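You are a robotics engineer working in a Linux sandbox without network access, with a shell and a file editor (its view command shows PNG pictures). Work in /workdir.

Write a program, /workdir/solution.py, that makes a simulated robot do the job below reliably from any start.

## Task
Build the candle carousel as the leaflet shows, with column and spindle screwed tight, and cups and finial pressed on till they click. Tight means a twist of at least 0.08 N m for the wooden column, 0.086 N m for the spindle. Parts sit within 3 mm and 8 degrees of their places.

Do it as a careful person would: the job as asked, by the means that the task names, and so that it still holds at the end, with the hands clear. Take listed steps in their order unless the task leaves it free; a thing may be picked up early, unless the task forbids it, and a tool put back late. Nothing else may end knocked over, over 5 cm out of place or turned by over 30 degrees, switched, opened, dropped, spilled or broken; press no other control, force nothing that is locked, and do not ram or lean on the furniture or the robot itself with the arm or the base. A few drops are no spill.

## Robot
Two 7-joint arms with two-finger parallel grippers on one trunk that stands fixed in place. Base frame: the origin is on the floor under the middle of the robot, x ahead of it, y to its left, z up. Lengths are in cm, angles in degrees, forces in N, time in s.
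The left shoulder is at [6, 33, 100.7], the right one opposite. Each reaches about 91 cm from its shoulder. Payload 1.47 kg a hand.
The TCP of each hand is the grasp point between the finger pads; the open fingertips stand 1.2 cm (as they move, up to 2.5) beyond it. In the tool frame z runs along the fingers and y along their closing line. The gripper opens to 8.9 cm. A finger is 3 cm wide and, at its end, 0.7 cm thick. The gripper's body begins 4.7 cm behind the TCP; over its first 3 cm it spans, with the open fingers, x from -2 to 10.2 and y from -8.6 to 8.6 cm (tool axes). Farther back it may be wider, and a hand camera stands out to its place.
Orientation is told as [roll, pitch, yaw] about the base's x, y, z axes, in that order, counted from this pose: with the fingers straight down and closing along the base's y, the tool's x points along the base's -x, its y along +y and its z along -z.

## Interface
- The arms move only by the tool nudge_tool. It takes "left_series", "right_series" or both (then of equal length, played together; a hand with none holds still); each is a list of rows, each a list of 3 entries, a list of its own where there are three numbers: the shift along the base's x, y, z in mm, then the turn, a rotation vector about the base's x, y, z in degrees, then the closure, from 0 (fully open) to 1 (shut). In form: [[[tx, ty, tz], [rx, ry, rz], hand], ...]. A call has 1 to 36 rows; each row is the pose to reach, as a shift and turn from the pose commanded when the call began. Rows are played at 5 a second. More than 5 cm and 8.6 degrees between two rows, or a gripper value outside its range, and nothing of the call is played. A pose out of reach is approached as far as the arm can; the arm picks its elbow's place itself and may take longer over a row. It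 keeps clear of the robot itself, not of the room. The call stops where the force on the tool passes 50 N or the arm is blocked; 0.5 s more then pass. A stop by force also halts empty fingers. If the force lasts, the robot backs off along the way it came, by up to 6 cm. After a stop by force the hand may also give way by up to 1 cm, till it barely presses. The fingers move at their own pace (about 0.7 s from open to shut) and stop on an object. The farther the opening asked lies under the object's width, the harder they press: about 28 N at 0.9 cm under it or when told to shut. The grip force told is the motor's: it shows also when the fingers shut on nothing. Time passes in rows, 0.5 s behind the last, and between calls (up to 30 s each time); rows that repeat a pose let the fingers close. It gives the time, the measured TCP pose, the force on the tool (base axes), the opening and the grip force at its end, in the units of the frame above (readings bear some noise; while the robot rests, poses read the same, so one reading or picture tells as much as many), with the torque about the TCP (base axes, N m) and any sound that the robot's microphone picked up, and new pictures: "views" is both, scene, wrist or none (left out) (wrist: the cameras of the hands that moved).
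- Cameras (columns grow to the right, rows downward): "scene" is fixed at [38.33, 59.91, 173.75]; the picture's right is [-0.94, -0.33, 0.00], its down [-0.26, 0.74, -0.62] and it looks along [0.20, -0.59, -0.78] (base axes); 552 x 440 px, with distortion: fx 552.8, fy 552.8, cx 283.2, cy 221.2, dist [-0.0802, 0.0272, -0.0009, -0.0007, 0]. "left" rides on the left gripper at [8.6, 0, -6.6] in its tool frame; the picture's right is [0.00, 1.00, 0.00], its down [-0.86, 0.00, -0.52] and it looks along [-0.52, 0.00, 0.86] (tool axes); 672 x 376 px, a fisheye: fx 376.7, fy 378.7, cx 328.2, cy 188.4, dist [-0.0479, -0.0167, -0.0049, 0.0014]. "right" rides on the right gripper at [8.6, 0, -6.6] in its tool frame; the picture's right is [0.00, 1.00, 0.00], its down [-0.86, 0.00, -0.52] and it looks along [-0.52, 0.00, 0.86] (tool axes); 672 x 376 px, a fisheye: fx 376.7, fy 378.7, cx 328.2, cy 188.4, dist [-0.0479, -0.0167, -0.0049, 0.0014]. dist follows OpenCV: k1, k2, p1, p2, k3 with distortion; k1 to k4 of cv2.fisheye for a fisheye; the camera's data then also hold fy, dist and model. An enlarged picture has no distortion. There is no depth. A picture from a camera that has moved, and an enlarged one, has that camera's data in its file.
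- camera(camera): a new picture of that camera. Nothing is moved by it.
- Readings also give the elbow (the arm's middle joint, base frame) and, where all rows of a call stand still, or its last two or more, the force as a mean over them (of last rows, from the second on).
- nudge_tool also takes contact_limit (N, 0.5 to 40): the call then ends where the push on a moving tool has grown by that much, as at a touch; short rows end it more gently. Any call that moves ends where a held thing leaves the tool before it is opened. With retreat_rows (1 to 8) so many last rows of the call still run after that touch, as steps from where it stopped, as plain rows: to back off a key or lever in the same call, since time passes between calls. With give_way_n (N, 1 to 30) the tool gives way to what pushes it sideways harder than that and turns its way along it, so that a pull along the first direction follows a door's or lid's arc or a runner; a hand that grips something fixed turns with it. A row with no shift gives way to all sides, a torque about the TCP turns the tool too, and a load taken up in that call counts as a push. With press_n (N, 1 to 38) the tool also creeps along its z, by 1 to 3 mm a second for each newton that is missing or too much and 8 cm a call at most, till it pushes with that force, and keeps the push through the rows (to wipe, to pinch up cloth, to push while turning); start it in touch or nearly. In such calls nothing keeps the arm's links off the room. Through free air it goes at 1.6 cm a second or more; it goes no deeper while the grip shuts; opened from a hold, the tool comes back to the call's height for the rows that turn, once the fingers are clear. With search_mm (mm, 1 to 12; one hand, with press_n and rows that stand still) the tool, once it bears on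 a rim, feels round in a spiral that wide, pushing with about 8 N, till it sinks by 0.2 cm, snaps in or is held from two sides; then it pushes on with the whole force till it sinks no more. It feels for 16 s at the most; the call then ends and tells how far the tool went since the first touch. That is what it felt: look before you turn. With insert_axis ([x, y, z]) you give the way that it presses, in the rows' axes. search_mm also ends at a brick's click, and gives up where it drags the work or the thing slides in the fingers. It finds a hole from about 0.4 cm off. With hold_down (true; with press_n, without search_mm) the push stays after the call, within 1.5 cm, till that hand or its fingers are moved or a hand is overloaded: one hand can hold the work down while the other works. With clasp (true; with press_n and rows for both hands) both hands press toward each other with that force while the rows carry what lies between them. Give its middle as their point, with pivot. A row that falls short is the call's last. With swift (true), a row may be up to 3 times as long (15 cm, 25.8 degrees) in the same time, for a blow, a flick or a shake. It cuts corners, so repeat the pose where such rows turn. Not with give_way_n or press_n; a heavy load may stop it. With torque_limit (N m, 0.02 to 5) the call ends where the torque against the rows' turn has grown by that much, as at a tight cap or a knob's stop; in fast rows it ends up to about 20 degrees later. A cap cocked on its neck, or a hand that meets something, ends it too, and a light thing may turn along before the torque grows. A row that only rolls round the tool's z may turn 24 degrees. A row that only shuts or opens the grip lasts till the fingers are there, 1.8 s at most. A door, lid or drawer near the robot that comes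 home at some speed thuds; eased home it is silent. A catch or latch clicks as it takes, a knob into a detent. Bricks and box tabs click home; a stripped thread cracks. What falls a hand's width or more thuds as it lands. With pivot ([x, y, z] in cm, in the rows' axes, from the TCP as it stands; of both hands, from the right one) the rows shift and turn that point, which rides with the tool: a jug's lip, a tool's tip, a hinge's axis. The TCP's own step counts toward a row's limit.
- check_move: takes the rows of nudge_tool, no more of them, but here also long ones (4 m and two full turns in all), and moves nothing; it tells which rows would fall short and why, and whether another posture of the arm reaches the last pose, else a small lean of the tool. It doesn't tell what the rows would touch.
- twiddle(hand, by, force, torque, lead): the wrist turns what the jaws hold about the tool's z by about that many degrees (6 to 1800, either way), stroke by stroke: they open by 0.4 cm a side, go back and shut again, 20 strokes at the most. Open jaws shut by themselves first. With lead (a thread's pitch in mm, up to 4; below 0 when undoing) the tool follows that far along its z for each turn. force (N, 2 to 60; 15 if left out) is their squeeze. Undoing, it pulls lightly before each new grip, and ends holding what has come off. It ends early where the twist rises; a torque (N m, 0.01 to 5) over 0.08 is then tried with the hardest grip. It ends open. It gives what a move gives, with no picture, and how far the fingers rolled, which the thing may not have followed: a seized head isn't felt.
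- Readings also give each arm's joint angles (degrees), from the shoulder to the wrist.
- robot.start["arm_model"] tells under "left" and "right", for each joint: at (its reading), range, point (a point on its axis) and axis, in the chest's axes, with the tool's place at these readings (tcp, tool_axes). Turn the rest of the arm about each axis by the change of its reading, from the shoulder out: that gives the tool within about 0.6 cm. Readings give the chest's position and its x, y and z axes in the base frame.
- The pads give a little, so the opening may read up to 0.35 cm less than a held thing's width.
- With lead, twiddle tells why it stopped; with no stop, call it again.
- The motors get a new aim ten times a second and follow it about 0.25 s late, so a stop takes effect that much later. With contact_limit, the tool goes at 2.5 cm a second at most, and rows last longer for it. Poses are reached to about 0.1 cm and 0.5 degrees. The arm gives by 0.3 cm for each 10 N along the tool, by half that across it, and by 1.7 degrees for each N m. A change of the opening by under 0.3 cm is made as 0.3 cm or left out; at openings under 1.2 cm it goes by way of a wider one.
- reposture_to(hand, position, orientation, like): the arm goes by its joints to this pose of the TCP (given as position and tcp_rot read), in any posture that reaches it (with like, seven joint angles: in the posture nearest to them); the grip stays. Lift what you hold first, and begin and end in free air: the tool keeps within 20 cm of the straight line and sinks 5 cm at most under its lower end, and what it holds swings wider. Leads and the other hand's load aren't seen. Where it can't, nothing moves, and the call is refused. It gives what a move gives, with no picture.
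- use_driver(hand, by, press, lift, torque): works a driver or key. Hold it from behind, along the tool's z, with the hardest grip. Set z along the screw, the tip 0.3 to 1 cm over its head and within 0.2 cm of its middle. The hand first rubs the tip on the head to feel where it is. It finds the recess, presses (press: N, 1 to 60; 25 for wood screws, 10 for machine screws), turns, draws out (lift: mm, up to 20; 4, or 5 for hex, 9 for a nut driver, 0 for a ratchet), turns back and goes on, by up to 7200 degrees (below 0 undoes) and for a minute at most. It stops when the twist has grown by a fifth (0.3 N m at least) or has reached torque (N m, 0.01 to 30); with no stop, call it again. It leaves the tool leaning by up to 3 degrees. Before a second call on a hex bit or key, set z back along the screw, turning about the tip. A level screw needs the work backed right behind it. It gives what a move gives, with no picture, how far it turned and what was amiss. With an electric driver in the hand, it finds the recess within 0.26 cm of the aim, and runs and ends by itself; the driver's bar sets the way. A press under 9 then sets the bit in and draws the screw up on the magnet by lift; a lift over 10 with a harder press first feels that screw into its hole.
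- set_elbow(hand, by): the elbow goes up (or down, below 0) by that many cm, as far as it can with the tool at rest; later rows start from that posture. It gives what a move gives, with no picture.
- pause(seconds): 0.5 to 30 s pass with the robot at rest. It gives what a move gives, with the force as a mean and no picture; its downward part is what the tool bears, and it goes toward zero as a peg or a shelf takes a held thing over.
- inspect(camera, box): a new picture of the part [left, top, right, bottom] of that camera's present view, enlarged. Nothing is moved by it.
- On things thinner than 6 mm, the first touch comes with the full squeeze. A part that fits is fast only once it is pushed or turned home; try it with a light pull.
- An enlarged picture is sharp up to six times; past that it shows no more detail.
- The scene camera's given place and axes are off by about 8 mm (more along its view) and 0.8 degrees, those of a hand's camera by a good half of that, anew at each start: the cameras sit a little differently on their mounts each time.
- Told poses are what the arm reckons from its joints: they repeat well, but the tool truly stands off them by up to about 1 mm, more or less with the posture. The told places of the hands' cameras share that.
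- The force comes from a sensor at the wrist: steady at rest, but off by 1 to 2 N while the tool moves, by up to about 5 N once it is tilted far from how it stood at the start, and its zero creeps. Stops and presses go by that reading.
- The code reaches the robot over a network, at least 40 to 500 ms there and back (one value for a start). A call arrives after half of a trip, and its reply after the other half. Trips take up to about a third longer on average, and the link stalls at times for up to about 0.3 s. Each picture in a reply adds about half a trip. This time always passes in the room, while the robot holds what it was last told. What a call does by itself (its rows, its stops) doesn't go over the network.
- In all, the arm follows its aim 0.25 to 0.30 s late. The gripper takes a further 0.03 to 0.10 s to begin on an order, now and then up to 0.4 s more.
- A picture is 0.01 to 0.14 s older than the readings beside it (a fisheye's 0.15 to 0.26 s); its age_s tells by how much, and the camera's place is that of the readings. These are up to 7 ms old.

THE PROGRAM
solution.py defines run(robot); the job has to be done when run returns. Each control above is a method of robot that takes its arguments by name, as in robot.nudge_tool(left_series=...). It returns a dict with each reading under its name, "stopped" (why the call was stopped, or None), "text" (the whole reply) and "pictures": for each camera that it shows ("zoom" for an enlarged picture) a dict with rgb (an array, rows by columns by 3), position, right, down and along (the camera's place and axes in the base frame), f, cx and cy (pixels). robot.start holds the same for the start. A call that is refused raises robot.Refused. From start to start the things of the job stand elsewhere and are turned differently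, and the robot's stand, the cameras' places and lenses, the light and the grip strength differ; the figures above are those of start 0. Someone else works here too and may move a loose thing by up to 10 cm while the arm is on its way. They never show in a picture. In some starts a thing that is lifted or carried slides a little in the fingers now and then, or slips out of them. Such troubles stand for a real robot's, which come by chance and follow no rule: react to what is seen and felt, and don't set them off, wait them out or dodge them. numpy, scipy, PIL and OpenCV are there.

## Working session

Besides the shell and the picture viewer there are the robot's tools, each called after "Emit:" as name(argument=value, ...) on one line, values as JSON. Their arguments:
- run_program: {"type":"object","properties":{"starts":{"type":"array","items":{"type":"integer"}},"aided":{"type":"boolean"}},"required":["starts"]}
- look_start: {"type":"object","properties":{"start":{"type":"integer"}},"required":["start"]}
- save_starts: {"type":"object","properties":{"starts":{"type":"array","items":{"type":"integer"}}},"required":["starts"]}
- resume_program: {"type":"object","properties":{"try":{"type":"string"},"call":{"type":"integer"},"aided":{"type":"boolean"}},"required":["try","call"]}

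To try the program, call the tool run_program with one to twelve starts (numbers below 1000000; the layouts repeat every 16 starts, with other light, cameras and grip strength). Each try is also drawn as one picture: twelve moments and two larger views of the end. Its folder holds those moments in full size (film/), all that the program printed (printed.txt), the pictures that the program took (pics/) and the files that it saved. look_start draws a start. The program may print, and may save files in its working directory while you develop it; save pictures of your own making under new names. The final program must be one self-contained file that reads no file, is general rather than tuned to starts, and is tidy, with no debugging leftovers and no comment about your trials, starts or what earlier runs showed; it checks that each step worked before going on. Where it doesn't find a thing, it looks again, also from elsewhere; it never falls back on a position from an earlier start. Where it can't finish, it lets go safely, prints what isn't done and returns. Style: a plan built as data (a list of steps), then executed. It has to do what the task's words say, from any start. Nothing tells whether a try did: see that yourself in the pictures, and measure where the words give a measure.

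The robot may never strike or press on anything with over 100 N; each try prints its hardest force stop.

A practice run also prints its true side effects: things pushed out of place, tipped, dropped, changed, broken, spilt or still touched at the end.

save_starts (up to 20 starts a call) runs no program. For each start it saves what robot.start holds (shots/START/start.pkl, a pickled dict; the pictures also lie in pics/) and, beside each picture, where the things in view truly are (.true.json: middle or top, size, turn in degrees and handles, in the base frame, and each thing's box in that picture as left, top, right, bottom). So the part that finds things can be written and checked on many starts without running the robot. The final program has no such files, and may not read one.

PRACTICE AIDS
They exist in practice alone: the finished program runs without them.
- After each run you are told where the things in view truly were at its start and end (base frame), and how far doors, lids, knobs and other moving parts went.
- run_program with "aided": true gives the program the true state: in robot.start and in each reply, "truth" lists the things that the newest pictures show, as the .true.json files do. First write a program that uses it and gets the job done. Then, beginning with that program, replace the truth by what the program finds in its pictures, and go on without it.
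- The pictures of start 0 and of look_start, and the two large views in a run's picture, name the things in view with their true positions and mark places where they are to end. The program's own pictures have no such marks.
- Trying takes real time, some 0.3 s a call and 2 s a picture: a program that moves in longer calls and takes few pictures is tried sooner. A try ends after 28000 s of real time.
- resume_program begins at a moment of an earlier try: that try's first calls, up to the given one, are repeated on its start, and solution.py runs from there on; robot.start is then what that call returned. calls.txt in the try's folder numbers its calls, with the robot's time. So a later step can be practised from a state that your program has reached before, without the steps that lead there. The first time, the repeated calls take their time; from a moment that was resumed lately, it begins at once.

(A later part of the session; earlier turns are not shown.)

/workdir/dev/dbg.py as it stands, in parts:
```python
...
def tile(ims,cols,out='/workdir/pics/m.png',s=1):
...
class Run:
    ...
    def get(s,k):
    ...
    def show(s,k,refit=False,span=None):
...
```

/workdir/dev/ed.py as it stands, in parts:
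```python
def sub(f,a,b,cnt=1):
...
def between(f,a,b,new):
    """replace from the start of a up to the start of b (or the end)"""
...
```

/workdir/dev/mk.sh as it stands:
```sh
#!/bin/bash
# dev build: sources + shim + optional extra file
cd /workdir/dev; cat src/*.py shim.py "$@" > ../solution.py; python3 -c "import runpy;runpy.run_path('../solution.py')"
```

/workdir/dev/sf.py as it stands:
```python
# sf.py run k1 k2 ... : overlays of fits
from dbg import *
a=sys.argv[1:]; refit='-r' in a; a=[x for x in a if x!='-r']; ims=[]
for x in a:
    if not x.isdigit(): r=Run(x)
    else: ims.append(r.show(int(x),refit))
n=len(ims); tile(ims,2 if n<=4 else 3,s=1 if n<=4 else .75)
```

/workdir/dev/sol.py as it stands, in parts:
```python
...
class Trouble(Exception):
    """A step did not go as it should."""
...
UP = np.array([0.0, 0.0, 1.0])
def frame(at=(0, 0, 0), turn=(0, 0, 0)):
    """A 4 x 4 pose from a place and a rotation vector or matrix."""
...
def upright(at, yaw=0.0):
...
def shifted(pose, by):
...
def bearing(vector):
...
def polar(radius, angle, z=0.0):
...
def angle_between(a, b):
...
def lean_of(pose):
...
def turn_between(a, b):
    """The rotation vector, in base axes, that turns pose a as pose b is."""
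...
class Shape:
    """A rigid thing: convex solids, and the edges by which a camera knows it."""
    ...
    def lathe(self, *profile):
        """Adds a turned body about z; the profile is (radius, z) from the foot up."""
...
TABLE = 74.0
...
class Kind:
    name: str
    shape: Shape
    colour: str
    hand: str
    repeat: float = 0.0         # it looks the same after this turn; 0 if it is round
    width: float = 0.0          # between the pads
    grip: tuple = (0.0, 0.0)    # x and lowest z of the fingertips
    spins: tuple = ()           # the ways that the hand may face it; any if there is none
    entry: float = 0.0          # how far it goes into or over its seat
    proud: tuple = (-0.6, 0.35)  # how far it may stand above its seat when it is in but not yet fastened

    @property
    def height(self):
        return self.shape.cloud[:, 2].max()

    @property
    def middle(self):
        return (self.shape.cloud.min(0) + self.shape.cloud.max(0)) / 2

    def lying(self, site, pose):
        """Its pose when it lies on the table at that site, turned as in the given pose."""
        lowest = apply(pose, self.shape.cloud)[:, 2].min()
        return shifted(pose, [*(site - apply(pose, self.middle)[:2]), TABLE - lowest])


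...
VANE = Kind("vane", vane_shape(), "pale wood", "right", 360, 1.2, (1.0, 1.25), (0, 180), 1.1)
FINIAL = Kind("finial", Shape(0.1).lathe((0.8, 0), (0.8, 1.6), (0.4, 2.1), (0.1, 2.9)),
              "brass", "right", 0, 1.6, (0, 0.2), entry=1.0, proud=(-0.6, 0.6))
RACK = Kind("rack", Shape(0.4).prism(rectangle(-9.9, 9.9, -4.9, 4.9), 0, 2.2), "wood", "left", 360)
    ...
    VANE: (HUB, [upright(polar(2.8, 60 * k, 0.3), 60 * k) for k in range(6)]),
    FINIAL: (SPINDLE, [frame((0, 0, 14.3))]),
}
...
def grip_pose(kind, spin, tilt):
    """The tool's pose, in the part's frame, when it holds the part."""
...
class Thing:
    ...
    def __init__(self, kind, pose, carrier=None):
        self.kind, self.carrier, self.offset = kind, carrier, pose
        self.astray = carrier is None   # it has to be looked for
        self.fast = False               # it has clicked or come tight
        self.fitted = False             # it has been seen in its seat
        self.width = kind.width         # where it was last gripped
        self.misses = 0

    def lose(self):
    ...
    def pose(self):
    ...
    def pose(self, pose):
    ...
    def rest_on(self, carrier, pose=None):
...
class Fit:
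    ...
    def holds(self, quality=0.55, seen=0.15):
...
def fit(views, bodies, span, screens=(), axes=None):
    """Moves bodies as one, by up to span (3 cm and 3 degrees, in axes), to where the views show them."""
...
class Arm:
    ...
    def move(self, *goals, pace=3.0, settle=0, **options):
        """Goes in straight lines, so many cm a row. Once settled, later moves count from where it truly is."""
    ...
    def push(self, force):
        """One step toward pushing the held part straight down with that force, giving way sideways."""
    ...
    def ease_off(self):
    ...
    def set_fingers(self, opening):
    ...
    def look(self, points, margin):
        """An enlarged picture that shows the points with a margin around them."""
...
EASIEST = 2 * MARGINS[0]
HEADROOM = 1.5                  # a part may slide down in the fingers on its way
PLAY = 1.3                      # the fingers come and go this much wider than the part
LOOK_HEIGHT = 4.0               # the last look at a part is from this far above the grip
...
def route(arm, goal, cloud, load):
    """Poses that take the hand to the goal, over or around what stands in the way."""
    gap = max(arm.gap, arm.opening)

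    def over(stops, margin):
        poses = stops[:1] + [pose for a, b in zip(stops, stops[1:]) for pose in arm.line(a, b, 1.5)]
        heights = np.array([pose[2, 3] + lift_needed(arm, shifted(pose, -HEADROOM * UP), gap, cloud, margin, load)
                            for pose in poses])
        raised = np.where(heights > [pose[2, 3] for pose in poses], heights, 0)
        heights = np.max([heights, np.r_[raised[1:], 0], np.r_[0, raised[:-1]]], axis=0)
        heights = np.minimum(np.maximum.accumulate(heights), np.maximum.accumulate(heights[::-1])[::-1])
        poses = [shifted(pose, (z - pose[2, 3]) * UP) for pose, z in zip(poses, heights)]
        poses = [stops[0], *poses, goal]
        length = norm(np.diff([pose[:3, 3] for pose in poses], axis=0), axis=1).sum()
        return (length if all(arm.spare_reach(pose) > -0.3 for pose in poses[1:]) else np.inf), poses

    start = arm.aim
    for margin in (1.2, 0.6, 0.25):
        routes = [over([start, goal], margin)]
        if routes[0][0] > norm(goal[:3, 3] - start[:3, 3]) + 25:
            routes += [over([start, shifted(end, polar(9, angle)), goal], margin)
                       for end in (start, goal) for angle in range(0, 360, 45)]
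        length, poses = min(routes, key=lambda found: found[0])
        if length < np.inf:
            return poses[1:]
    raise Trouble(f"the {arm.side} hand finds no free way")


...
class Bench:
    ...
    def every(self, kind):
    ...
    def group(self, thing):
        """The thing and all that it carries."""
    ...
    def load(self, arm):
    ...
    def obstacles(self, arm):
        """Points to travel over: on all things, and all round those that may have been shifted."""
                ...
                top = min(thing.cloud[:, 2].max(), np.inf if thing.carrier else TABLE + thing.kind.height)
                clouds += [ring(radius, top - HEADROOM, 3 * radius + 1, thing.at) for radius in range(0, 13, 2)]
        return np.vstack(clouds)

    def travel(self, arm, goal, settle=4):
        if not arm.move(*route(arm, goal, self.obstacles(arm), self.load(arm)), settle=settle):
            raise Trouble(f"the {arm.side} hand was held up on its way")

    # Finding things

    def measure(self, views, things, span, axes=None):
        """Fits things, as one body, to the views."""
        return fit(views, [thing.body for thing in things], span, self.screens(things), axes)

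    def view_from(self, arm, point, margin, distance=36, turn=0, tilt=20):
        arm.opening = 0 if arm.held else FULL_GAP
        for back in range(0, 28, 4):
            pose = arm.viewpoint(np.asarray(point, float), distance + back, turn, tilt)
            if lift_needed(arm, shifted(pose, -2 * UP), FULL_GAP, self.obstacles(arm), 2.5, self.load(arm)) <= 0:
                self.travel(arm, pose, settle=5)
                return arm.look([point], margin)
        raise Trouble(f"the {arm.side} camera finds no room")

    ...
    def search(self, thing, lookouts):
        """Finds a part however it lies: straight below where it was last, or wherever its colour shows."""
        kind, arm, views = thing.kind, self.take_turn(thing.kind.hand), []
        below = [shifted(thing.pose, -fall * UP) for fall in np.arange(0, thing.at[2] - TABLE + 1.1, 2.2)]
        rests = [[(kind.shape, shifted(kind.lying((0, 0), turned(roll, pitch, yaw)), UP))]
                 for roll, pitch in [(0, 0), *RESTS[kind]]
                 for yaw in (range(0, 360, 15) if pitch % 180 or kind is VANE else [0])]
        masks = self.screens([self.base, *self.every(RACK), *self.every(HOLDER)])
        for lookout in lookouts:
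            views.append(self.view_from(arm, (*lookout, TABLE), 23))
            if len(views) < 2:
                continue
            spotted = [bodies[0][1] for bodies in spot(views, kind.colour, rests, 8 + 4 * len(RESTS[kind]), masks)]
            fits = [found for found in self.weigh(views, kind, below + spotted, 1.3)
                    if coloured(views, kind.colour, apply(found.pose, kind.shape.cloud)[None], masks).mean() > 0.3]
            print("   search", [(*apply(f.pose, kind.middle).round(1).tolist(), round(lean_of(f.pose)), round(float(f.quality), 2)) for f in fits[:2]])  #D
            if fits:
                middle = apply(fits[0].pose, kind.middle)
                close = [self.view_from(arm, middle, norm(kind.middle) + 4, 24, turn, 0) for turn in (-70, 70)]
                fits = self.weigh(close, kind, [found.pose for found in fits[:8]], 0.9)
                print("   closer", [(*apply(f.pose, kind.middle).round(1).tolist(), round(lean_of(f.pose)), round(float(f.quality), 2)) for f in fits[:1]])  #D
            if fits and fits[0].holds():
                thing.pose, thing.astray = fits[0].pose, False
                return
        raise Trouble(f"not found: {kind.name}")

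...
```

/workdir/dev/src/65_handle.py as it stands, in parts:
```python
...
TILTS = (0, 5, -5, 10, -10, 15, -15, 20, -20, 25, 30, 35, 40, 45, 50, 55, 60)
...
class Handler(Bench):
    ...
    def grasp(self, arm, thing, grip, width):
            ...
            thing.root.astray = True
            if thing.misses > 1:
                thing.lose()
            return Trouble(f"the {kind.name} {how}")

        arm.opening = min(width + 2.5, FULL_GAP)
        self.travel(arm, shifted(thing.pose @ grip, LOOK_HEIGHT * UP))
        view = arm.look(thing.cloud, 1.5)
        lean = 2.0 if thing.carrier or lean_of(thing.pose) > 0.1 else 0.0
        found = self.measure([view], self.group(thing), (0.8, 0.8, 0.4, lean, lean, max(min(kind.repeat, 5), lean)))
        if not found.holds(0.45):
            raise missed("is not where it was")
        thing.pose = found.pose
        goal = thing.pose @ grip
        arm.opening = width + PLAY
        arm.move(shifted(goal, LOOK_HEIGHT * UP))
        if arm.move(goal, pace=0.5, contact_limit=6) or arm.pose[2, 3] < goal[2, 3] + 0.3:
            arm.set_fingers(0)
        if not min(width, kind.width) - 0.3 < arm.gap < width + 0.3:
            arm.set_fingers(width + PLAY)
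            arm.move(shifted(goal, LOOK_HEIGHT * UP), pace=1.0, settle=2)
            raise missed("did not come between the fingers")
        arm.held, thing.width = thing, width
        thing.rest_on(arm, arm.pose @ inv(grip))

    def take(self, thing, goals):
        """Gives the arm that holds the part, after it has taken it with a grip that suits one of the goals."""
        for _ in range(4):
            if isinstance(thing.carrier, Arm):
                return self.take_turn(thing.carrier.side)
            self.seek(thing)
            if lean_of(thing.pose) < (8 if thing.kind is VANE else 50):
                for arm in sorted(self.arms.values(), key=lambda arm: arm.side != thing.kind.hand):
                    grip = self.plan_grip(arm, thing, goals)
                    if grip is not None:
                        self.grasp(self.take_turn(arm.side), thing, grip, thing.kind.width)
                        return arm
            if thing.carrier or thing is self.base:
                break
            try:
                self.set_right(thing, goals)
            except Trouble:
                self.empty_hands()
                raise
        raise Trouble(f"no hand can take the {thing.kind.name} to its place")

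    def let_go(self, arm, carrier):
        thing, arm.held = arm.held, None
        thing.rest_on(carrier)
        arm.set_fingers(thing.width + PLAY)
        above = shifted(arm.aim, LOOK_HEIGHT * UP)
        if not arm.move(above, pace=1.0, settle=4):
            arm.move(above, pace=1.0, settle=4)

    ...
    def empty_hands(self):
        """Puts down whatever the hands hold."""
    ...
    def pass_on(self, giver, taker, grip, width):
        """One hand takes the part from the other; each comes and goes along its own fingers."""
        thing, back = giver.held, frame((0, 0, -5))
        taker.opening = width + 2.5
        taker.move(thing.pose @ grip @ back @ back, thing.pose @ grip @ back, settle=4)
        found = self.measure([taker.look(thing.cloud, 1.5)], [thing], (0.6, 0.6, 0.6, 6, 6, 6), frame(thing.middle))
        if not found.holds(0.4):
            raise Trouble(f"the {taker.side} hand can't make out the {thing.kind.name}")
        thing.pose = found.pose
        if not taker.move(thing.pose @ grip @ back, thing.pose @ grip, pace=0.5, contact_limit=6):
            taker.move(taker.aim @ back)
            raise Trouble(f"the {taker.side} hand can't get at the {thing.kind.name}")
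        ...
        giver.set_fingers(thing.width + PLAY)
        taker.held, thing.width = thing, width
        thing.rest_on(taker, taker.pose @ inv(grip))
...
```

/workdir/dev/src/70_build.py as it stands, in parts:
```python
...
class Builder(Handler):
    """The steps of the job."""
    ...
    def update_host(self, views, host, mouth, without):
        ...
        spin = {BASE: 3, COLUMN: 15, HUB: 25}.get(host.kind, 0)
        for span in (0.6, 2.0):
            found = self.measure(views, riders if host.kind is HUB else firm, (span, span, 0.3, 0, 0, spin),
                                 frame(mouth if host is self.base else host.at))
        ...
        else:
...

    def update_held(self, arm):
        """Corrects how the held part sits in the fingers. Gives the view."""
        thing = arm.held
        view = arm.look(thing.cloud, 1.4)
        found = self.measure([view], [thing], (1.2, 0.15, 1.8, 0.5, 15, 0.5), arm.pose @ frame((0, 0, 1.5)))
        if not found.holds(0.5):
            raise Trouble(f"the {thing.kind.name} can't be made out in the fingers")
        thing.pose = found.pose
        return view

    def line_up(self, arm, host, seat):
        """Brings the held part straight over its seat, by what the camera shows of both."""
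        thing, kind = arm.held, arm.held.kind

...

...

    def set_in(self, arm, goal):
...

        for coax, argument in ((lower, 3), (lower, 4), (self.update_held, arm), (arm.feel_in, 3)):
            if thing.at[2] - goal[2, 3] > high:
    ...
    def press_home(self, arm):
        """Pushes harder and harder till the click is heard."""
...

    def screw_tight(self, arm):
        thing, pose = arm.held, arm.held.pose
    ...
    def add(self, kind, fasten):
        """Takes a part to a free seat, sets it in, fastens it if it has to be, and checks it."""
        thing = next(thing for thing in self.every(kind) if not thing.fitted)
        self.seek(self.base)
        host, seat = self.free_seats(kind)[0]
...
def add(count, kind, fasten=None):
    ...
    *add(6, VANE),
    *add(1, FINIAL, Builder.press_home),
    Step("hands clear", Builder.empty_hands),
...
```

```bash
cd /workdir; ./lg 023_start24 "step 16" 190 | head -16; ./lg 023_start24 "step 17" 170 | head -12 | grep -E "fit|detect"; grep twidd runs/023_start24/printed.txt | sed 's/.* F /F /' | cut -c1-330; cd dev; python3 sf.py 023_start24 125 126 130 131
```

```text
== step 16 spindle call 241 real 783 cpu 24
 plan spindle 4.8 (75,0)
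 #242 nudge right_s=32 t 756.4 [58.82,-44.2,103.76] [0.0,0.0,167.8] F [0.8,-0.1,0.1] T [0.02,0.1,0.0] g 7.0 q [-4,12,-10,90,2,78,-1]
 #243 nudge left_se=25 t 762.7 [72.91,27.99,89.9] [0.2,0.2,173.4] F [-0.2,-0.2,0.9] T [0.04,-0.02,-0.01] g 4.17 q [5,45,-1,63,1,72,-3]
 fit124 v[62] spindle [72.79 27.95 74.69] d [-0.11 0.03 0.09] [-0. 0.2 0.] q 0.97 seen 0.87 
 #245 nudge left_se=1 t 765.3 [72.91,27.98,89.89] [-0.3,0.0,172.9] F [-0.2,0.0,0.8] T [0.01,-0.03,0.0] g 2.97 q [5,45,-1,62,0,72,-3]
 #246 nudge left_se=8 contact=6 t 767.9 [72.87,27.98,86.01] [-0.3,0.0,172.9] F [-0.1,-0.2,0.9] T [0.02,-0.01,0.01] g 2.97 q [5,47,-1,66,0,67,-3]
 #247 nudge left_se=2 t 769.5 [72.85,28.0,85.96] [-0.3,0.0,172.9] F [-0.1,-0.1,0.9] T [0.02,-0.02,0.0] g 1.61 q [5,47,-1,67,0,67,-3]
 #248 nudge left_se=5 t 771.5 [72.84,27.97,88.49] [-0.3,0.0,172.9] F [-0.2,-0.3,-0.1] T [0.07,-0.02,0.0] g 1.57 q [5,46,-1,64,0,70,-3]
 #249 nudge left_se=30 t 778.6 [59.16,-1.64,99.23] [-0.7,-0.2,141.1] F [0.1,2.7,0.4] T [0.4,-0.12,0.01] g 0.59 q [27,35,10,65,-6,81,-2]
 fit125 v[63] spindle [60.06 -2.13 87.28] d [1.07 -0.06 0.63] [0.1 8.1 -0.] q 0.64 seen 0.52 
 fit126 v[64,63] column [60.19 -2.02 76.02] d [0.27 0.46 0.] [-0. 0. 0.9] q 0.11 seen 0.33 
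 fit127 v[64,63] column [59.07 -4.29 75.99] d [-0.84 -1.81 -0.02] [0. -0. -1.6] q 0.15 seen 0.26 
spindle: the column can't be made out
 #252 nudge left_se=33 t 788.6 [58.77,44.12,103.63] [0.6,0.1,-167.8] F [-0.1,-0.1,0.2] T [0.02,0.0,0.0] g 0.59 q [-3,12,-10,91,3,77,-2]
 #253 nudge right_s=31 t 796.1 [57.71,-9.43,100.71] [0.1,20.4,-155.5] F [0.5,-0.2,0.1] T [0.02,0.07,0.02] g 8.89 q [16,4,9,113,-1,43,1]
 fit134 v[70] candle [74.81 13.56 74.67] d [-0.19 0.49 0.07] [-0.4 -0.1 -0.] q 0.15 seen 0.78 TRUE dxy [1.71 -0.64] z [74.6,82.2] yaw -78.0 tilt 0
 detect rack [70.04 16.16 74.29] [0. 0.08 0.01] 0.78 0.85 0.76 0.84
 fit141 v[73] candle [74.08 9.25 74.68] d [0.02 -0.03 0.08] [-0. 0.1 0.] q 0.92 seen 0.77 TRUE dxy [0.09 0.03] z [74.6,82.2] yaw -72.0 tilt 0
F [0.1, -0.1, 0.6] T [0.02, 0.02, 0.0] g 3.57 fingers rolled: 1080.0 strokes: 7 q [7, 49, 40, 77, -33, 66, -161]
F [0.0, -0.1, 0.5] T [0.03, 0.0, 0.0] g 3.57 fingers rolled: 1.0 strokes: 2 stopped: the twist at the wrist rose to the torque asked for q [27, 42, 10, 79, -8, 60, -2]
F [0.2, -0.2, 0.6] T [0.03, 0.02, 0.0] g 3.57 fingers rolled: 1.0 strokes: 2 stopped: the twist at the wrist rose to the torque asked for q [26, 42, 11, 78, -8, 60, -1]
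F [0.0, -0.2, 0.6] T [0.03, 0.01, 0.0] g 2.48 fingers rolled: 1150.0 strokes: 7 q [15, 43, 36, 62, -25, 81, -161]
F [0.1, -0.4, 0.7] T [0.06, 0.04, 0.0] g 2.48 fingers rolled: 1004.0 strokes: 8 stopped: the twist at the wrist rose to the torque asked for q [24, 39, 18, 64, -12, 78, -58]
```

View /workdir/pics/m.png

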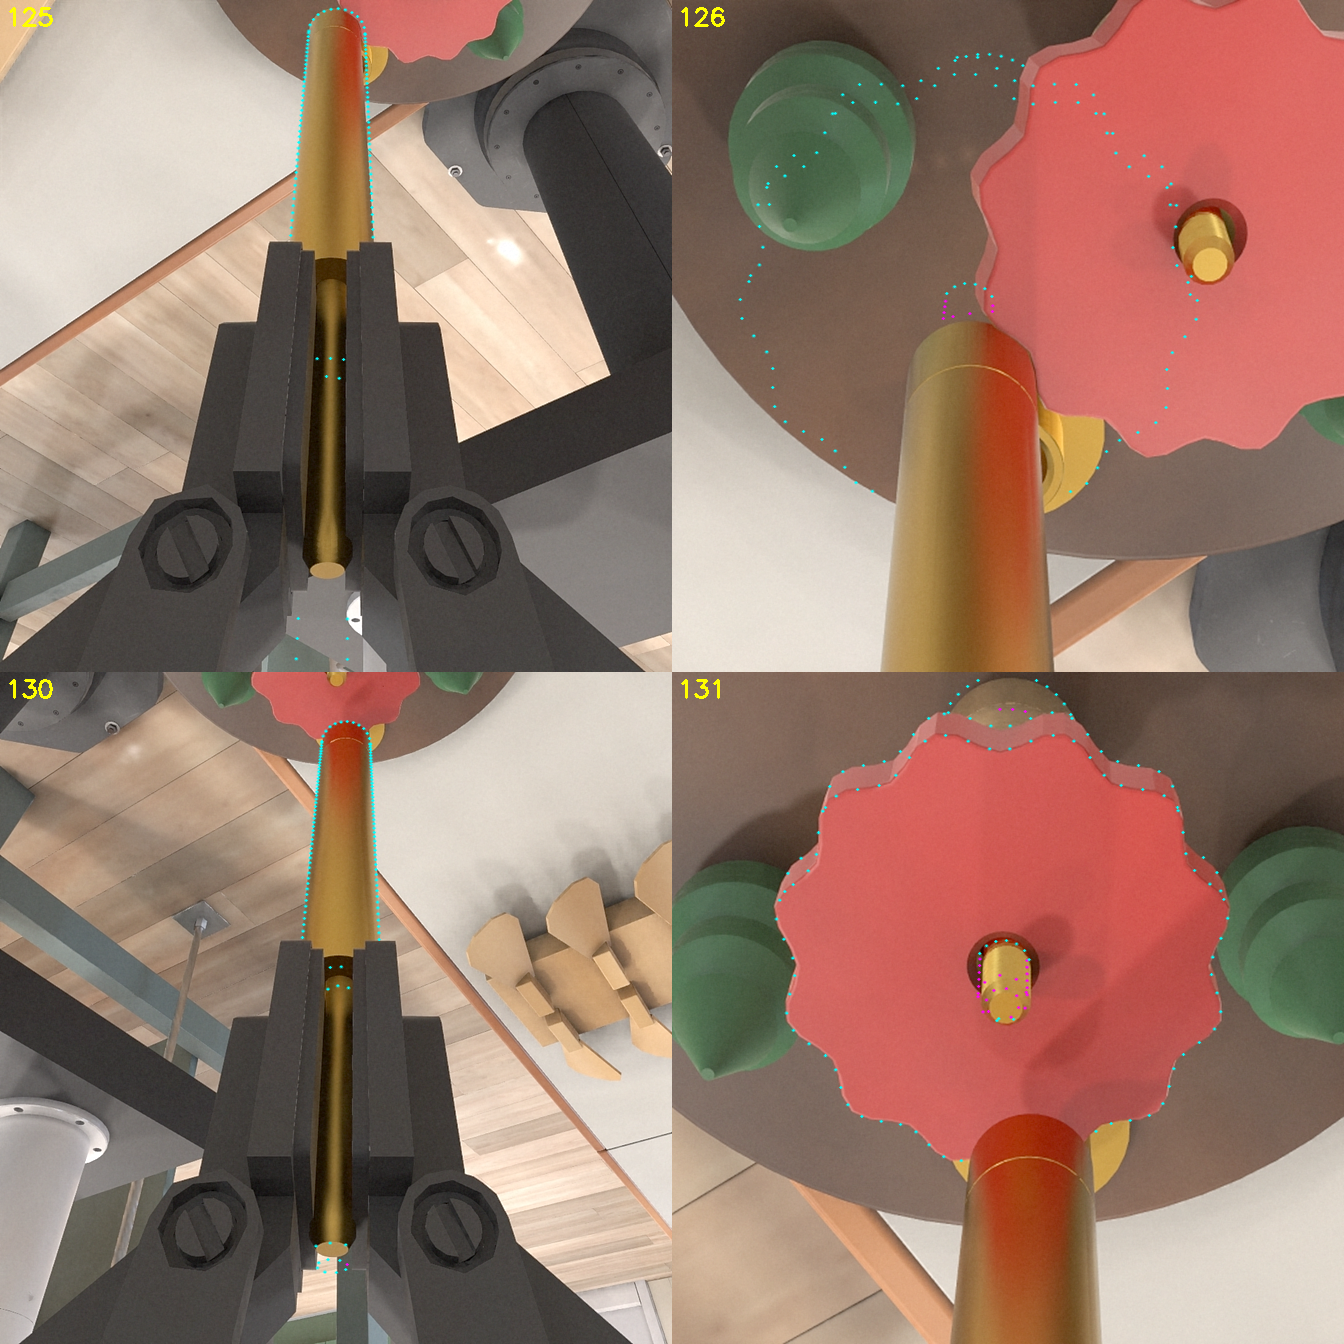

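```bash
cd /workdir/dev; cat ed.py; grep -h -o '"name": "[a-z ]*finial"[^}]*' ../shots/0/pics/*.true.json | head -1; cat > t.py <<'E'
from dbg import *
ims=[]
for name in ['023_start39','023_start30','023_start35','023_start17','019_start18','019_start25']:
    r=Run(name)
    ks=[k for k,f in enumerate(r.d['fits']) if f['bodies'][0][0]=='finial' and tuple(f['span'][:3])==(0.8,0.8,0.4)][:1]
    for k in ks:
        views,bodies,sp,screens,axes=r.get(k); out=[]
        for prof in [((0.8, 0), (0.8, 1.6), (0.4, 2.1), (0.1, 2.9)),((0.78, 0), (0.78, 1.6), (0.4, 2.1), (0.1, 2.9)),((0.79, 0.05), (0.79, 1.5), (0.4, 2.1), (0.1, 2.9))]:
            f=fit(views,[(Shape(0.1).lathe(*prof),bodies[0][1])],sp,screens,axes); out+=[f.pose[2,3].round(2),round(f.quality,2)]
        print(name,k,*out)
        if len(ims)<3: ims.append(r.show(k,span=(.8,.8,0,0,0,0))[130:540,180:500])
tile(ims,3,s=1.4)
E
python3 t.py
```

```text
def sub(f,a,b,cnt=1):
    import glob
    f=glob.glob('/workdir/dev/src/'+f+'*')[0] if f[0].isdigit() else '/workdir/dev/'+f
    s=open(f).read(); assert a in s,(f,a); open(f,'w').write(s.replace(a,b,cnt))
def between(f,a,b,new):
    """replace from the start of a up to the start of b (or the end)"""
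    import glob
    f=glob.glob('/workdir/dev/src/'+f+'*')[0] if f[0].isdigit() else '/workdir/dev/'+f
    s=open(f).read(); i=s.index(a); j=s.index(b,i+1) if b else len(s); open(f,'w').write(s[:i]+new+s[j:])
023_start39 184 73.71 0.8 73.86 0.82 74.1 0.71
184 [ 73.47  -42.614  74.      0.      0.     -0.   ] q 0.68 seen 1.00
023_start30 196 73.8 0.9 73.96 0.87 73.93 0.81
196 [ 69.083 -43.944  74.      0.     -0.     -0.   ] q 0.76 seen 1.00
023_start35 198 73.72 0.87 73.88 0.84 74.09 0.72
198 [ 69.975 -49.449  74.      0.      0.      0.   ] q 0.74 seen 1.00
023_start17 191 73.88 0.82 74.02 0.8 74.2 0.84
019_start18 177 73.79 0.89 73.96 0.85 73.92 0.77
019_start25 188 73.73 0.89 73.91 0.82 73.87 0.76
```

View /workdir/pics/m.png

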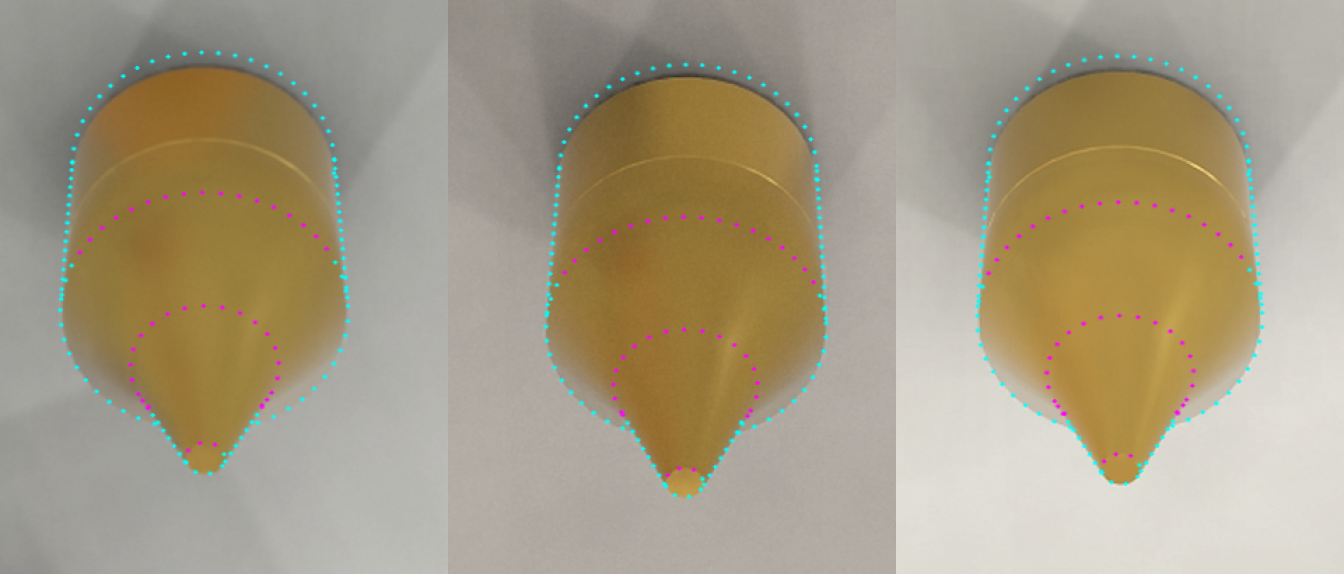

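```bash
cd /workdir/dev; cat > t.py <<'E'
from dbg import *
profs=[((0.8, 0.02), (0.8, 1.5), (0.4, 2.0), (0.1, 2.8)),((0.8, 0.04), (0.8, 1.6), (0.35, 2.1), (0.1, 2.8)),((0.8, 0.04), (0.8,1.0),(0.8, 1.6), (0.4, 2.0), (0.1, 2.8)),((0.8, 0.04), (0.8, 1.55), (0.4, 2.0), (0.1, 2.8))]
for name in ['023_start39','023_start30','023_start35','023_start17','019_start18','019_start25']:
    r=Run(name)
    ks=[k for k,f in enumerate(r.d['fits']) if f['bodies'][0][0]=='finial' and tuple(f['span'][:3])==(0.8,0.8,0.4)][:1]
    for k in ks:
        views,bodies,sp,screens,axes=r.get(k); out=[]
        for prof in profs:
            f=fit(views,[(Shape(0.1).lathe(*prof),bodies[0][1])],sp,screens,axes); out+=[f.pose[2,3].round(2),round(f.quality,2),'|']
        print(name,k,*out)
E
python3 t.py
```

```text
023_start39 184 73.93 0.85 | 73.97 0.68 | 73.96 0.68 | 73.94 0.83 |
023_start30 196 74.02 0.9 | 73.88 0.76 | 73.88 0.74 | 73.97 0.88 |
023_start35 198 73.94 0.88 | 73.8 0.73 | 73.8 0.73 | 73.91 0.89 |
023_start17 191 74.01 0.85 | 73.83 0.86 | 73.82 0.86 | 73.93 0.87 |
019_start18 177 74.0 0.89 | 73.87 0.74 | 73.87 0.76 | 73.93 0.87 |
019_start25 188 73.95 0.9 | 73.82 0.75 | 73.82 0.76 | 73.93 0.89 |
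```

```bash
cd /workdir/dev; cat > t.py <<'E'
from ed import *
sub('20','Shape(0.1).lathe((0.8, 0), (0.8, 1.6), (0.4, 2.1), (0.1, 2.9)),','Shape(0.1).lathe((0.8, 0.02), (0.8, 1.5), (0.4, 2.0), (0.1, 2.8)),')
sub('20','entry=1.0, proud=(-0.6, 0.6))','entry=0.9, proud=(-0.6, 0.45))')
sub('20','frame((0, 0, 14.3))','frame((0, 0, 14.45))')
sub('20','''    def lying(self''','''    @property
    def slide(self):
        """How far it may slide down in the fingers without falling."""
        return float(np.clip(0.7 * (self.height - self.grip[1]), 1.5, 4.5))

    def lying(self''')
sub('50','''HEADROOM = 1.5                  # a part may slide down in the fingers on its way
''','''HEADROOM = 1.5                  # at the least, under a travelling hand and its load
''')
sub('50','def over(stops, margin):','def over(stops, margin, headroom):')
sub('50','shifted(pose, -HEADROOM * UP), gap','shifted(pose, -headroom * UP), gap')
between('50','    start = arm.aim\n','        length, poses = min(routes','''    start, slide = arm.aim, arm.held.kind.slide if arm.held else HEADROOM
    for room in ((1.2, slide), (1.2, (slide + HEADROOM) / 2), (0.6, HEADROOM), (0.25, HEADROOM)):
        routes = [over([start, goal], *room)]
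        if routes[0][0] > norm(goal[:3, 3] - start[:3, 3]) + 25:
            routes += [over([start, shifted(end, polar(9, angle)), goal], *room)
                       for end in (start, goal) for angle in range(0, 360, 45)]
''')
between('60','    def travel(','    # Finding things','''    def travel(self, arm, goal, settle=4):
        """Goes to the goal; with a load, it comes down only if the fingers still feel the same."""
        poses = route(arm, goal, self.obstacles(arm), self.load(arm))
        for stops, rest in [(poses[:-1], 0), (poses[-1:], settle)] if arm.held else [(poses, settle)]:
            if not arm.move(*stops, settle=rest):
                raise Trouble(f"the {arm.side} hand was held up on its way")
            if arm.held and arm.gap < arm.held.width - 0.25:
                self.update_held(arm)
                raise Trouble(f"the {arm.held.kind.name} has slid in the fingers")

''')
between('70','    def update_held(','    def line_up','')
sub('60','''    def view_from(''','''    def update_held(self, arm):
        """Corrects how the held part sits in the fingers. Gives the view."""
        thing, axes = arm.held, arm.pose @ frame((0, 0, 1.5))
        slides = (0, 2, 4) if arm.gap < thing.width - 0.25 else (0,)
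        view = arm.look(thing.cloud, 1.4 + slides[-1] / 2)
        found = max((fit([view], [(thing.kind.shape, shifted(thing.pose, -slide * UP))], (1.2, 0.15, 1.8, 0.5, 15, 0.5),
                         self.screens([thing]), axes) for slide in slides), key=lambda found: found.quality)
        if not found.holds(0.5, 0.08):
            raise Trouble(f"the {thing.kind.name} can't be made out in the fingers")
        thing.pose, thing.width = found.pose, arm.gap
        return view

    def view_from(''')
sub('60','''                thing.pose, thing.astray = fits[0].pose, False
                return''','''                pose = fits[0].pose
                if lean_of(pose) < 12 and pose[2, 3] < TABLE + 0.6:
                    pose = upright((*pose[:2, 3], TABLE), bearing(pose[:3, 0]))
                thing.pose, thing.astray = pose, False
                return''')
sub('65','''        lean = 2.0 if thing.carrier or lean_of(thing.pose) > 0.1 else 0.0
        found = self.measure([view], self.group(thing), (0.8, 0.8, 0.4, lean, lean, max(min(kind.repeat, 5), lean)))''','''        rise, lean = (0.4, 2.0) if thing.carrier or lean_of(thing.pose) > 0.1 else (0.1, 0.0)
        found = self.measure([view], self.group(thing), (0.8, 0.8, rise, lean, lean, max(min(kind.repeat, 5), lean)))''')
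sub('65','''        arm.held, thing.width = thing, width
        thing.rest_on(arm, arm.pose @ inv(grip))''','''        arm.held, thing.width = thing, arm.gap
        thing.rest_on(arm, arm.pose @ inv(grip))''')
sub('65','taker.held, thing.width = thing, width','taker.held, thing.width = thing, taker.gap')
sub('65','''        raise Trouble(f"no hand can take the {thing.kind.name} to its place")''','''        thing.snags += 1
        raise Trouble(f"no hand can take the {thing.kind.name} to its place")''')
sub('65','''            except Trouble:
                self.empty_hands()''','''            except Trouble:
                thing.snags += 1
                self.empty_hands()''')
sub('20','''        self.misses = 0
''','''        self.misses = 0                 # times that it was not where the hand went for it
        self.snags = 0                  # times that it could not be taken as it lay
''')
sub('70','''        for span in (0.6, 2.0):
            found''','''        for span, spin in ((0.6, spin), (2.0, spin and max(spin, 15))):
            found''')
sub('70','''(self.update_held, arm), (arm.feel_in, 3)):''','''(self.update_held, arm), (arm.feel_in, 3),
                               (arm.push, 5), (arm.push, 8)):''')
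sub('70','''    def screw_tight(''','''    def press_on(self, arm):
        """Takes the finial anew by its tip, so that the fingers bear on its shoulder, and presses it home."""
        thing, pose = arm.held, arm.held.pose
        higher = shifted(arm.aim, 1.9 * UP)
        arm.set_fingers(thing.kind.width + PLAY)
        arm.move(higher, pace=0.6, settle=2)
        thing.pose, thing.width = pose, 0.2
        arm.set_fingers(0)
        self.press_home(arm)

    def screw_tight(''')
sub('70','*add(1, FINIAL, Builder.press_home)','*add(1, FINIAL, Builder.press_on)')
sub('70','''        thing = next(thing for thing in self.every(kind) if not thing.fitted)
''','''        thing = min((thing for thing in self.every(kind) if not thing.fitted),
                    key=lambda thing: -1 if isinstance(thing.carrier, Arm) or thing.root is self.base else thing.snags)
''')
sub('65','''        thing.rest_on(carrier)
        arm.set_fingers(thing.width + PLAY)''','''        thing.rest_on(carrier)
        arm.set_fingers(max(thing.width, thing.kind.width) + PLAY)''')
E
python3 t.py; python3 rs.py 023_start39 27
```

```text
try 023_start39 call 389
```

```bash
cd /workdir/dev; cat > t.py <<'E'
from ed import *
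between('70','    def press_on(','        arm.opening = thing.kind.width + PLAY\n        for _ in range(4)','''    def regrip(self, arm, goal):
        """Takes the part, which stands in its seat, anew with the tool at the goal."""
        thing, pose = arm.held, arm.held.pose
        arm.set_fingers(thing.kind.width + PLAY)
        arm.move(goal, pace=0.5, settle=4)
        arm.move(goal)
        thing.pose = pose
        arm.set_fingers(0)

    def press_on(self, arm):
        """Presses the finial home with the fingers on its shoulder, where they can't slide down."""
        heading, tilt = bearing(arm.pose[:3, 0]), 90 - angle_between(arm.pose[:3, 0], UP)
        self.regrip(arm, upright(arm.held.at + 1.9 * UP) @ grip_pose(FINIAL, heading, tilt))
        self.press_home(arm)

    def screw_tight(self, arm):
        thing = arm.held
        straight = upright(thing.at) @ grip_pose(thing.kind, bearing(arm.pose[:3, 0]), 0)
        if norm(turn_between(arm.pose, straight)) > 1.5 or norm((straight - arm.pose)[:3, 3] * [1, 1, 0.3]) > 0.15:
            self.regrip(arm, straight)
''')
E
python3 t.py; python3 rs.py 023_start39 27
```

```text
try 023_start39 call 389
```

Emit:
resume_program(try="023_start39", call=389, aided=true)

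```text
start 39: the program ran to its end; ended at 1291 s after 79 calls; force stops 0; side effects: none; picture: runs/024_start39/film.png
truly, at the start (base frame, cm): carousel base middle [65.4, -9.2, 75.6], turned -102.0 degrees; slim candle middle [74.3, 7.3, 78.4], turned -84.0 degrees; wooden tree middle [60.7, 8.4, 77.2], turned -54.0 degrees; slim candle middle [73.8, 12.3, 78.4], turned -84.0 degrees; wooden tree middle [53.1, 11.4, 77.2], turned -85.0 degrees; slim candle middle [73.3, 17.2, 78.4], turned -84.0 degrees; wooden tree middle [57.5, 19.9, 77.2], turned -84.0 degrees; scalloped disc middle [80.1, -40.2, 74.4], turned -100.0 degrees; vane hub middle [82.9, -27.7, 75.7], turned -99.0 degrees; vane middle [57.2, -43.0, 76.6], turned -82.0 degrees; vane middle [62.7, -42.3, 76.6], turned -82.0 degrees; vane middle [68.1, -41.6, 76.6], turned -82.0 degrees; vane middle [55.7, -31.5, 76.6], turned 98.0 degrees; vane middle [61.1, -30.8, 76.6], turned 98.0 degrees; vane middle [66.6, -30.1, 76.6], turned 98.0 degrees; candle cup middle [68.9, 6.8, 76.6], turned -84.0 degrees
truly, at the end (base frame, cm): carousel base middle [59.2, -3.2, 75.6], turned -85.0 degrees; slim candle middle [66.2, -2.6, 80.1], turned -176.0 degrees; wooden tree middle [62.4, -7.8, 78.4], turned -21.0 degrees; slim candle middle [55.2, 2.5, 80.1], turned -83.0 degrees; wooden tree middle [53.6, -3.7, 78.4], turned -96.0 degrees; slim candle middle [56.3, -9.6, 80.2], turned -86.0 degrees; wooden tree middle [61.6, 1.8, 78.4], turned -105.0 degrees; scalloped disc middle [59.2, -3.2, 84.5], turned -76.0 degrees; vane hub middle [59.2, -3.3, 97.6], turned -89.0 degrees; vane middle [52.9, -7.0, 97.5], turned -149.0 degrees; vane middle [59.4, -10.6, 97.5], turned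 -89.0 degrees; vane middle [52.8, 0.3, 97.5], turned 151.0 degrees; vane middle [59.0, 4.1, 97.5], turned 92.0 degrees; candle cup middle [66.2, -2.6, 76.4], turned 170.0 degrees; candle cup middle [55.2, 2.5, 76.4], turned 9.0 degrees; candle cup middle [56.3, -9.6, 76.5], turned 173.0 degrees
```

```bash
cd /workdir; ./lg 024_start39 "step 27" 150 | head -52
```

```text
== step 27 finial call 389 real 0 cpu 1
 plan finial 4.8 (345,0)
 #390 nudge right_s=36 t 1071.5 [73.3,-42.62,80.78] [0.1,0.3,164.7] F [-0.5,-0.1,0.0] T [0.03,-0.08,-0.01] g 4.08 q [-1,53,-12,65,10,62,2]
 #391 nudge right_s=2 t 1072.5 [73.3,-42.62,80.78] [0.1,0.3,164.7] F [-0.5,-0.1,0.0] T [0.01,-0.08,-0.01] g 4.08 q [-1,53,-12,65,10,62,2]
 fit0 v[0] finial [73.33 -42.58 73.97] d [0.04 0.06 -0.03] [0. 0. 0.] q 0.87 seen 1.00 
 #393 nudge right_s=1 t 1074.3 [73.3,-42.63,80.79] [-0.4,0.2,165.2] F [-0.2,-0.3,0.0] T [0.05,-0.04,-0.01] g 2.89 q [-1,53,-12,65,11,62,2]
 #394 nudge right_s=8 contact=6 t 1076.6 [73.37,-42.65,76.68] [-0.4,0.2,165.2] F [-0.1,-0.4,-0.1] T [0.08,-0.04,-0.01] g 2.89 q [-2,56,-11,66,11,58,1]
 #395 nudge right_s=2 t 1078.1 [73.36,-42.64,76.68] [-0.4,0.2,165.2] F [-0.3,-0.2,-0.1] T [0.06,-0.04,-0.01] g 1.61 q [-2,56,-11,66,11,58,1]
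 #396 nudge right_s=5 t 1079.7 [73.31,-42.62,79.21] [-0.4,0.2,165.2] F [-0.1,-0.1,-0.5] T [0.02,-0.02,-0.01] g 1.61 q [-2,54,-11,66,11,61,2]
 #397 nudge right_s=36 t 1087.9 [58.54,-3.86,104.87] [-0.4,0.0,-156.9] F [0.0,-0.1,-0.5] T [0.02,-0.02,-0.01] g 1.61 q [29,26,0,68,1,85,6]
 #398 nudge right_s=5 t 1089.8 [58.55,-3.87,104.86] [-0.4,0.0,-157.0] F [0.0,-0.1,-0.3] T [0.01,-0.03,-0.01] g 1.61 q [29,26,0,68,1,85,6]
 fit1 v[1] finial [58.47 -3.85 102.08] d [-0.06 0.02 -0.01] [-0. 0.2 0.] q 0.90 seen 0.59 
 fit2 v[2,1] spindle [59.57 -3.42 84.97] d [0.02 -0.02 0.02] [-0. 0. -0.] q 0.85 seen 0.22 
 #401 nudge right_s=6 t 1092.6 [59.58,-3.47,104.94] [0.0,-0.3,-156.9] F [0.0,-0.1,-0.3] T [0.03,-0.01,0.0] g 1.61 q [29,30,0,63,0,88,6]
 #402 nudge right_s=1 t 1093.5 [59.71,-3.35,104.8] [0.0,-0.3,-156.9] F [-0.1,-0.1,0.1] T [0.02,-0.03,0.0] g 1.61 q [29,30,0,62,0,88,6]
 #403 nudge right_s=16 contact=3 t 1096.8 [59.71,-3.38,102.8] [0.0,-0.3,-156.9] F [-0.6,-0.8,-0.6] T [0.05,0.0,-0.01] g 1.61 stopped in row 13 (right 
 lo 0.62
 #404 nudge right_s=6 contact=4 t 1098.8 [59.69,-3.41,102.27] [0.0,-0.1,-156.9] F [-0.5,-0.3,0.4] T [-0.01,0.01,-0.02] g 1.61 stopped in row 6 (right 
 lo 0.09
 #405 nudge right_s=2 t 1100.0 [59.69,-3.41,102.27] [0.0,-0.1,-156.9] F [0.1,0.0,0.1] T [0.01,-0.02,-0.01] g 2.91 q [29,29,0,69,0,82,6]
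 #406 nudge right_s=8 t 1102.3 [59.63,-3.42,104.17] [0.0,-0.1,-156.9] F [0.0,-0.4,0.0] T [0.07,-0.03,-0.01] g 2.91 q [29,29,0,65,0,86,6]
 #407 nudge right_s=1 t 1103.2 [59.63,-3.42,104.17] [0.0,-0.1,-156.9] F [-0.1,-0.3,0.0] T [0.06,-0.04,-0.01] g 2.91 q [29,29,0,65,0,86,6]
 #408 nudge right_s=2 t 1104.6 [59.68,-3.39,104.62] [0.0,0.3,-156.9] F [-0.3,-0.6,5.4] T [0.06,-0.03,-0.01] g 0.16 q [29,29,0,64,0,86,6]
finial: the finial has slipped out of the right hand
 #409 nudge right_s=12 t 1109.3 [57.74,-10.29,104.24] [-0.1,19.4,-156.5] F [-0.3,-0.2,0.1] T [0.04,-0.07,-0.01] g 8.89 q [26,2,-2,108,0,50,0]
 #411 nudge right_s=15 t 1113.3 [57.94,1.42,104.63] [0.0,20.1,-146.3] F [0.0,-0.1,0.1] T [0.03,-0.02,0.0] g 8.89 q [31,13,3,94,-1,52,0]
 search []
 #413 nudge right_s=15 t 1118.2 [67.83,-4.36,104.7] [0.3,20.3,-155.1] F [-0.3,-0.2,0.2] T [0.04,-0.05,-0.01] g 8.89 q [25,26,0,77,0,58,0]
 search []
 #415 nudge right_s=23 t 1125.0 [57.25,-23.87,100.7] [-0.3,20.2,-169.9] F [0.0,-0.4,0.1] T [0.09,-0.02,0.0] g 8.89 q [17,-5,-7,123,0,42,0]
 search []
 #417 nudge right_s=34 t 1134.0 [58.17,15.18,104.65] [0.1,19.6,-136.9] F [-0.2,-0.3,0.0] T [0.06,-0.05,-0.01] g 8.89 q [36,34,10,64,-7,63,3]
 search []
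finial: not found: finial
 #419 nudge right_s=24 t 1141.2 [57.85,-10.32,104.68] [0.0,20.4,-156.4] F [-0.1,-0.3,-0.2] T [0.05,-0.04,0.0] g 8.89 q [21,2,2,109,0,49,0]
 #421 nudge right_s=15 t 1145.2 [57.92,1.39,104.69] [0.2,20.0,-146.5] F [0.0,-0.4,0.0] T [0.08,-0.02,0.01] g 8.89 q [27,13,8,94,-3,53,2]
 search []
 #423 nudge right_s=15 t 1150.0 [67.85,-4.26,104.65] [-0.1,19.9,-154.9] F [0.1,-0.3,-0.1] T [0.06,-0.01,0.0] g 8.89 q [25,26,0,76,0,58,0]
 search []
 #425 nudge right_s=23 t 1156.7 [57.32,-23.93,100.73] [-0.2,20.2,-169.7] F [-0.1,-0.4,-0.3] T [0.08,-0.04,0.0] g 8.89 q [17,-5,-7,123,0,42,0]
 search []
 #427 nudge right_s=34 t 1165.6 [58.13,15.12,104.65] [0.1,20.0,-137.6] F [0.0,-0.2,0.0] T [0.05,-0.02,-0.02] g 8.89 q [36,33,10,65,-7,62,4]
 search []
finial: not found: finial
 #429 nudge right_s=24 t 1173.3 [57.83,-10.27,104.64] [0.0,20.1,-156.1] F [0.1,-0.3,-0.2] T [0.07,-0.02,0.0] g 8.89 q [21,2,3,108,0,50,0]
 #431 nudge right_s=15 t 1177.3 [58.01,1.4,104.68] [0.1,19.6,-146.4] F [0.0,-0.3,0.0] T [0.06,-0.02,0.0] g 8.89 q [26,14,8,94,-3,53,2]
 search []
 #433 nudge right_s=15 t 1182.4 [67.72,-4.29,104.69] [0.1,19.9,-154.9] F [-0.1,-0.5,-0.1] T [0.09,-0.04,0.0] g 8.89 q [22,26,4,76,-2,58,1]
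 search []
 #435 nudge right_s=23 t 1190.6 [57.35,-23.96,100.64] [-0.2,20.4,-169.9] F [0.0,-0.4,-0.3] T [0.07,-0.03,0.01] g 8.89 q [12,-5,-2,123,0,42,0]
 search [(65.5,-1.6,76.2,92,0.45),(65.8,-1.4,76.2,89,0.43)]
 #437 nudge right_s=20 t 1199.2 [68.15,-9.23,105.83] [-7.3,2.8,137.5] F [-0.3,-0.2,-0.3] T [0.05,-0.07,-0.01] g 8.89 q [23,36,-4,54,3,82,62]
```

```bash
cd /workdir/dev; cat > t.py <<'E'
from ed import *
between('70','    def press_on(','    def screw_tight','''    def press_on(self, arm):
        """Presses the finial home; with the shut fingertips on its point, if they slide down its sides."""
        thing = arm.held
        self.press_home(arm, 25)
        if not thing.fast:
            poses = [upright(thing.at + 2.7 * UP) @ grip_pose(FINIAL, bearing(arm.pose[:3, 0]), tilt) for tilt in TILTS]
            thing.width = 0.0
            self.regrip(arm, max(poses, key=arm.manages))
            self.press_home(arm)

''')
between('70','    def press_home(','    def regrip','''    def press_home(self, arm, most=34):
        """Pushes harder and harder till the click is heard."""
        for force in (7, 12, 17, 21, *range(25, most, 3), most, most):
            arm.push(force)
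            if arm.held.fast:
                arm.push(15)
                break
        arm.ease_off()
        print("   pressed", force)  #D

''')
E
python3 t.py; python3 rs.py 023_start39 27
```

```text
try 023_start39 call 389
```

Emit:
resume_program(try="023_start39", call=389, aided=true)

```text
start 39: the program ran to its end; ended at 1218 s after 67 calls; force stops 0; side effects: none; picture: runs/025_start39/film.png
truly, at the start (base frame, cm): carousel base middle [65.4, -9.2, 75.6], turned -102.0 degrees; slim candle middle [74.3, 7.3, 78.4], turned -84.0 degrees; wooden tree middle [60.7, 8.4, 77.2], turned -54.0 degrees; slim candle middle [73.8, 12.3, 78.4], turned -84.0 degrees; wooden tree middle [53.1, 11.4, 77.2], turned -85.0 degrees; slim candle middle [73.3, 17.2, 78.4], turned -84.0 degrees; wooden tree middle [57.5, 19.9, 77.2], turned -84.0 degrees; scalloped disc middle [80.1, -40.2, 74.4], turned -100.0 degrees; vane hub middle [82.9, -27.7, 75.7], turned -99.0 degrees; vane middle [57.2, -43.0, 76.6], turned -82.0 degrees; vane middle [62.7, -42.3, 76.6], turned -82.0 degrees; vane middle [68.1, -41.6, 76.6], turned -82.0 degrees; vane middle [55.7, -31.5, 76.6], turned 98.0 degrees; vane middle [61.1, -30.8, 76.6], turned 98.0 degrees; vane middle [66.6, -30.1, 76.6], turned 98.0 degrees; candle cup middle [68.9, 6.8, 76.6], turned -84.0 degrees
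truly, at the end (base frame, cm): carousel base middle [59.7, -3.5, 75.6], turned -86.0 degrees; slim candle middle [66.6, -3.1, 80.1], turned 179.0 degrees; wooden tree middle [62.8, -8.1, 78.4], turned -20.0 degrees; slim candle middle [55.8, 2.3, 80.1], turned -87.0 degrees; wooden tree middle [54.1, -3.9, 78.4], turned -98.0 degrees; slim candle middle [56.6, -9.9, 80.2], turned -89.0 degrees; wooden tree middle [62.2, 1.5, 78.4], turned -110.0 degrees; scalloped disc middle [59.6, -3.5, 84.5], turned -77.0 degrees; vane hub middle [59.7, -3.5, 97.6], turned -86.0 degrees; vane middle [53.6, -7.7, 97.5], turned -146.0 degrees; vane middle [60.2, -10.9, 97.5], turned -86.0 degrees; vane middle [66.3, -6.7, 97.5], turned -26.0 degrees; vane middle [53.1, -0.3, 97.5], turned 154.0 degrees; vane middle [59.1, 3.8, 97.5], turned 94.0 degrees; vane middle [65.7, 0.6, 97.5], turned 34.0 degrees; candle cup middle [66.7, -3.1, 76.4], turned 169.0 degrees
```

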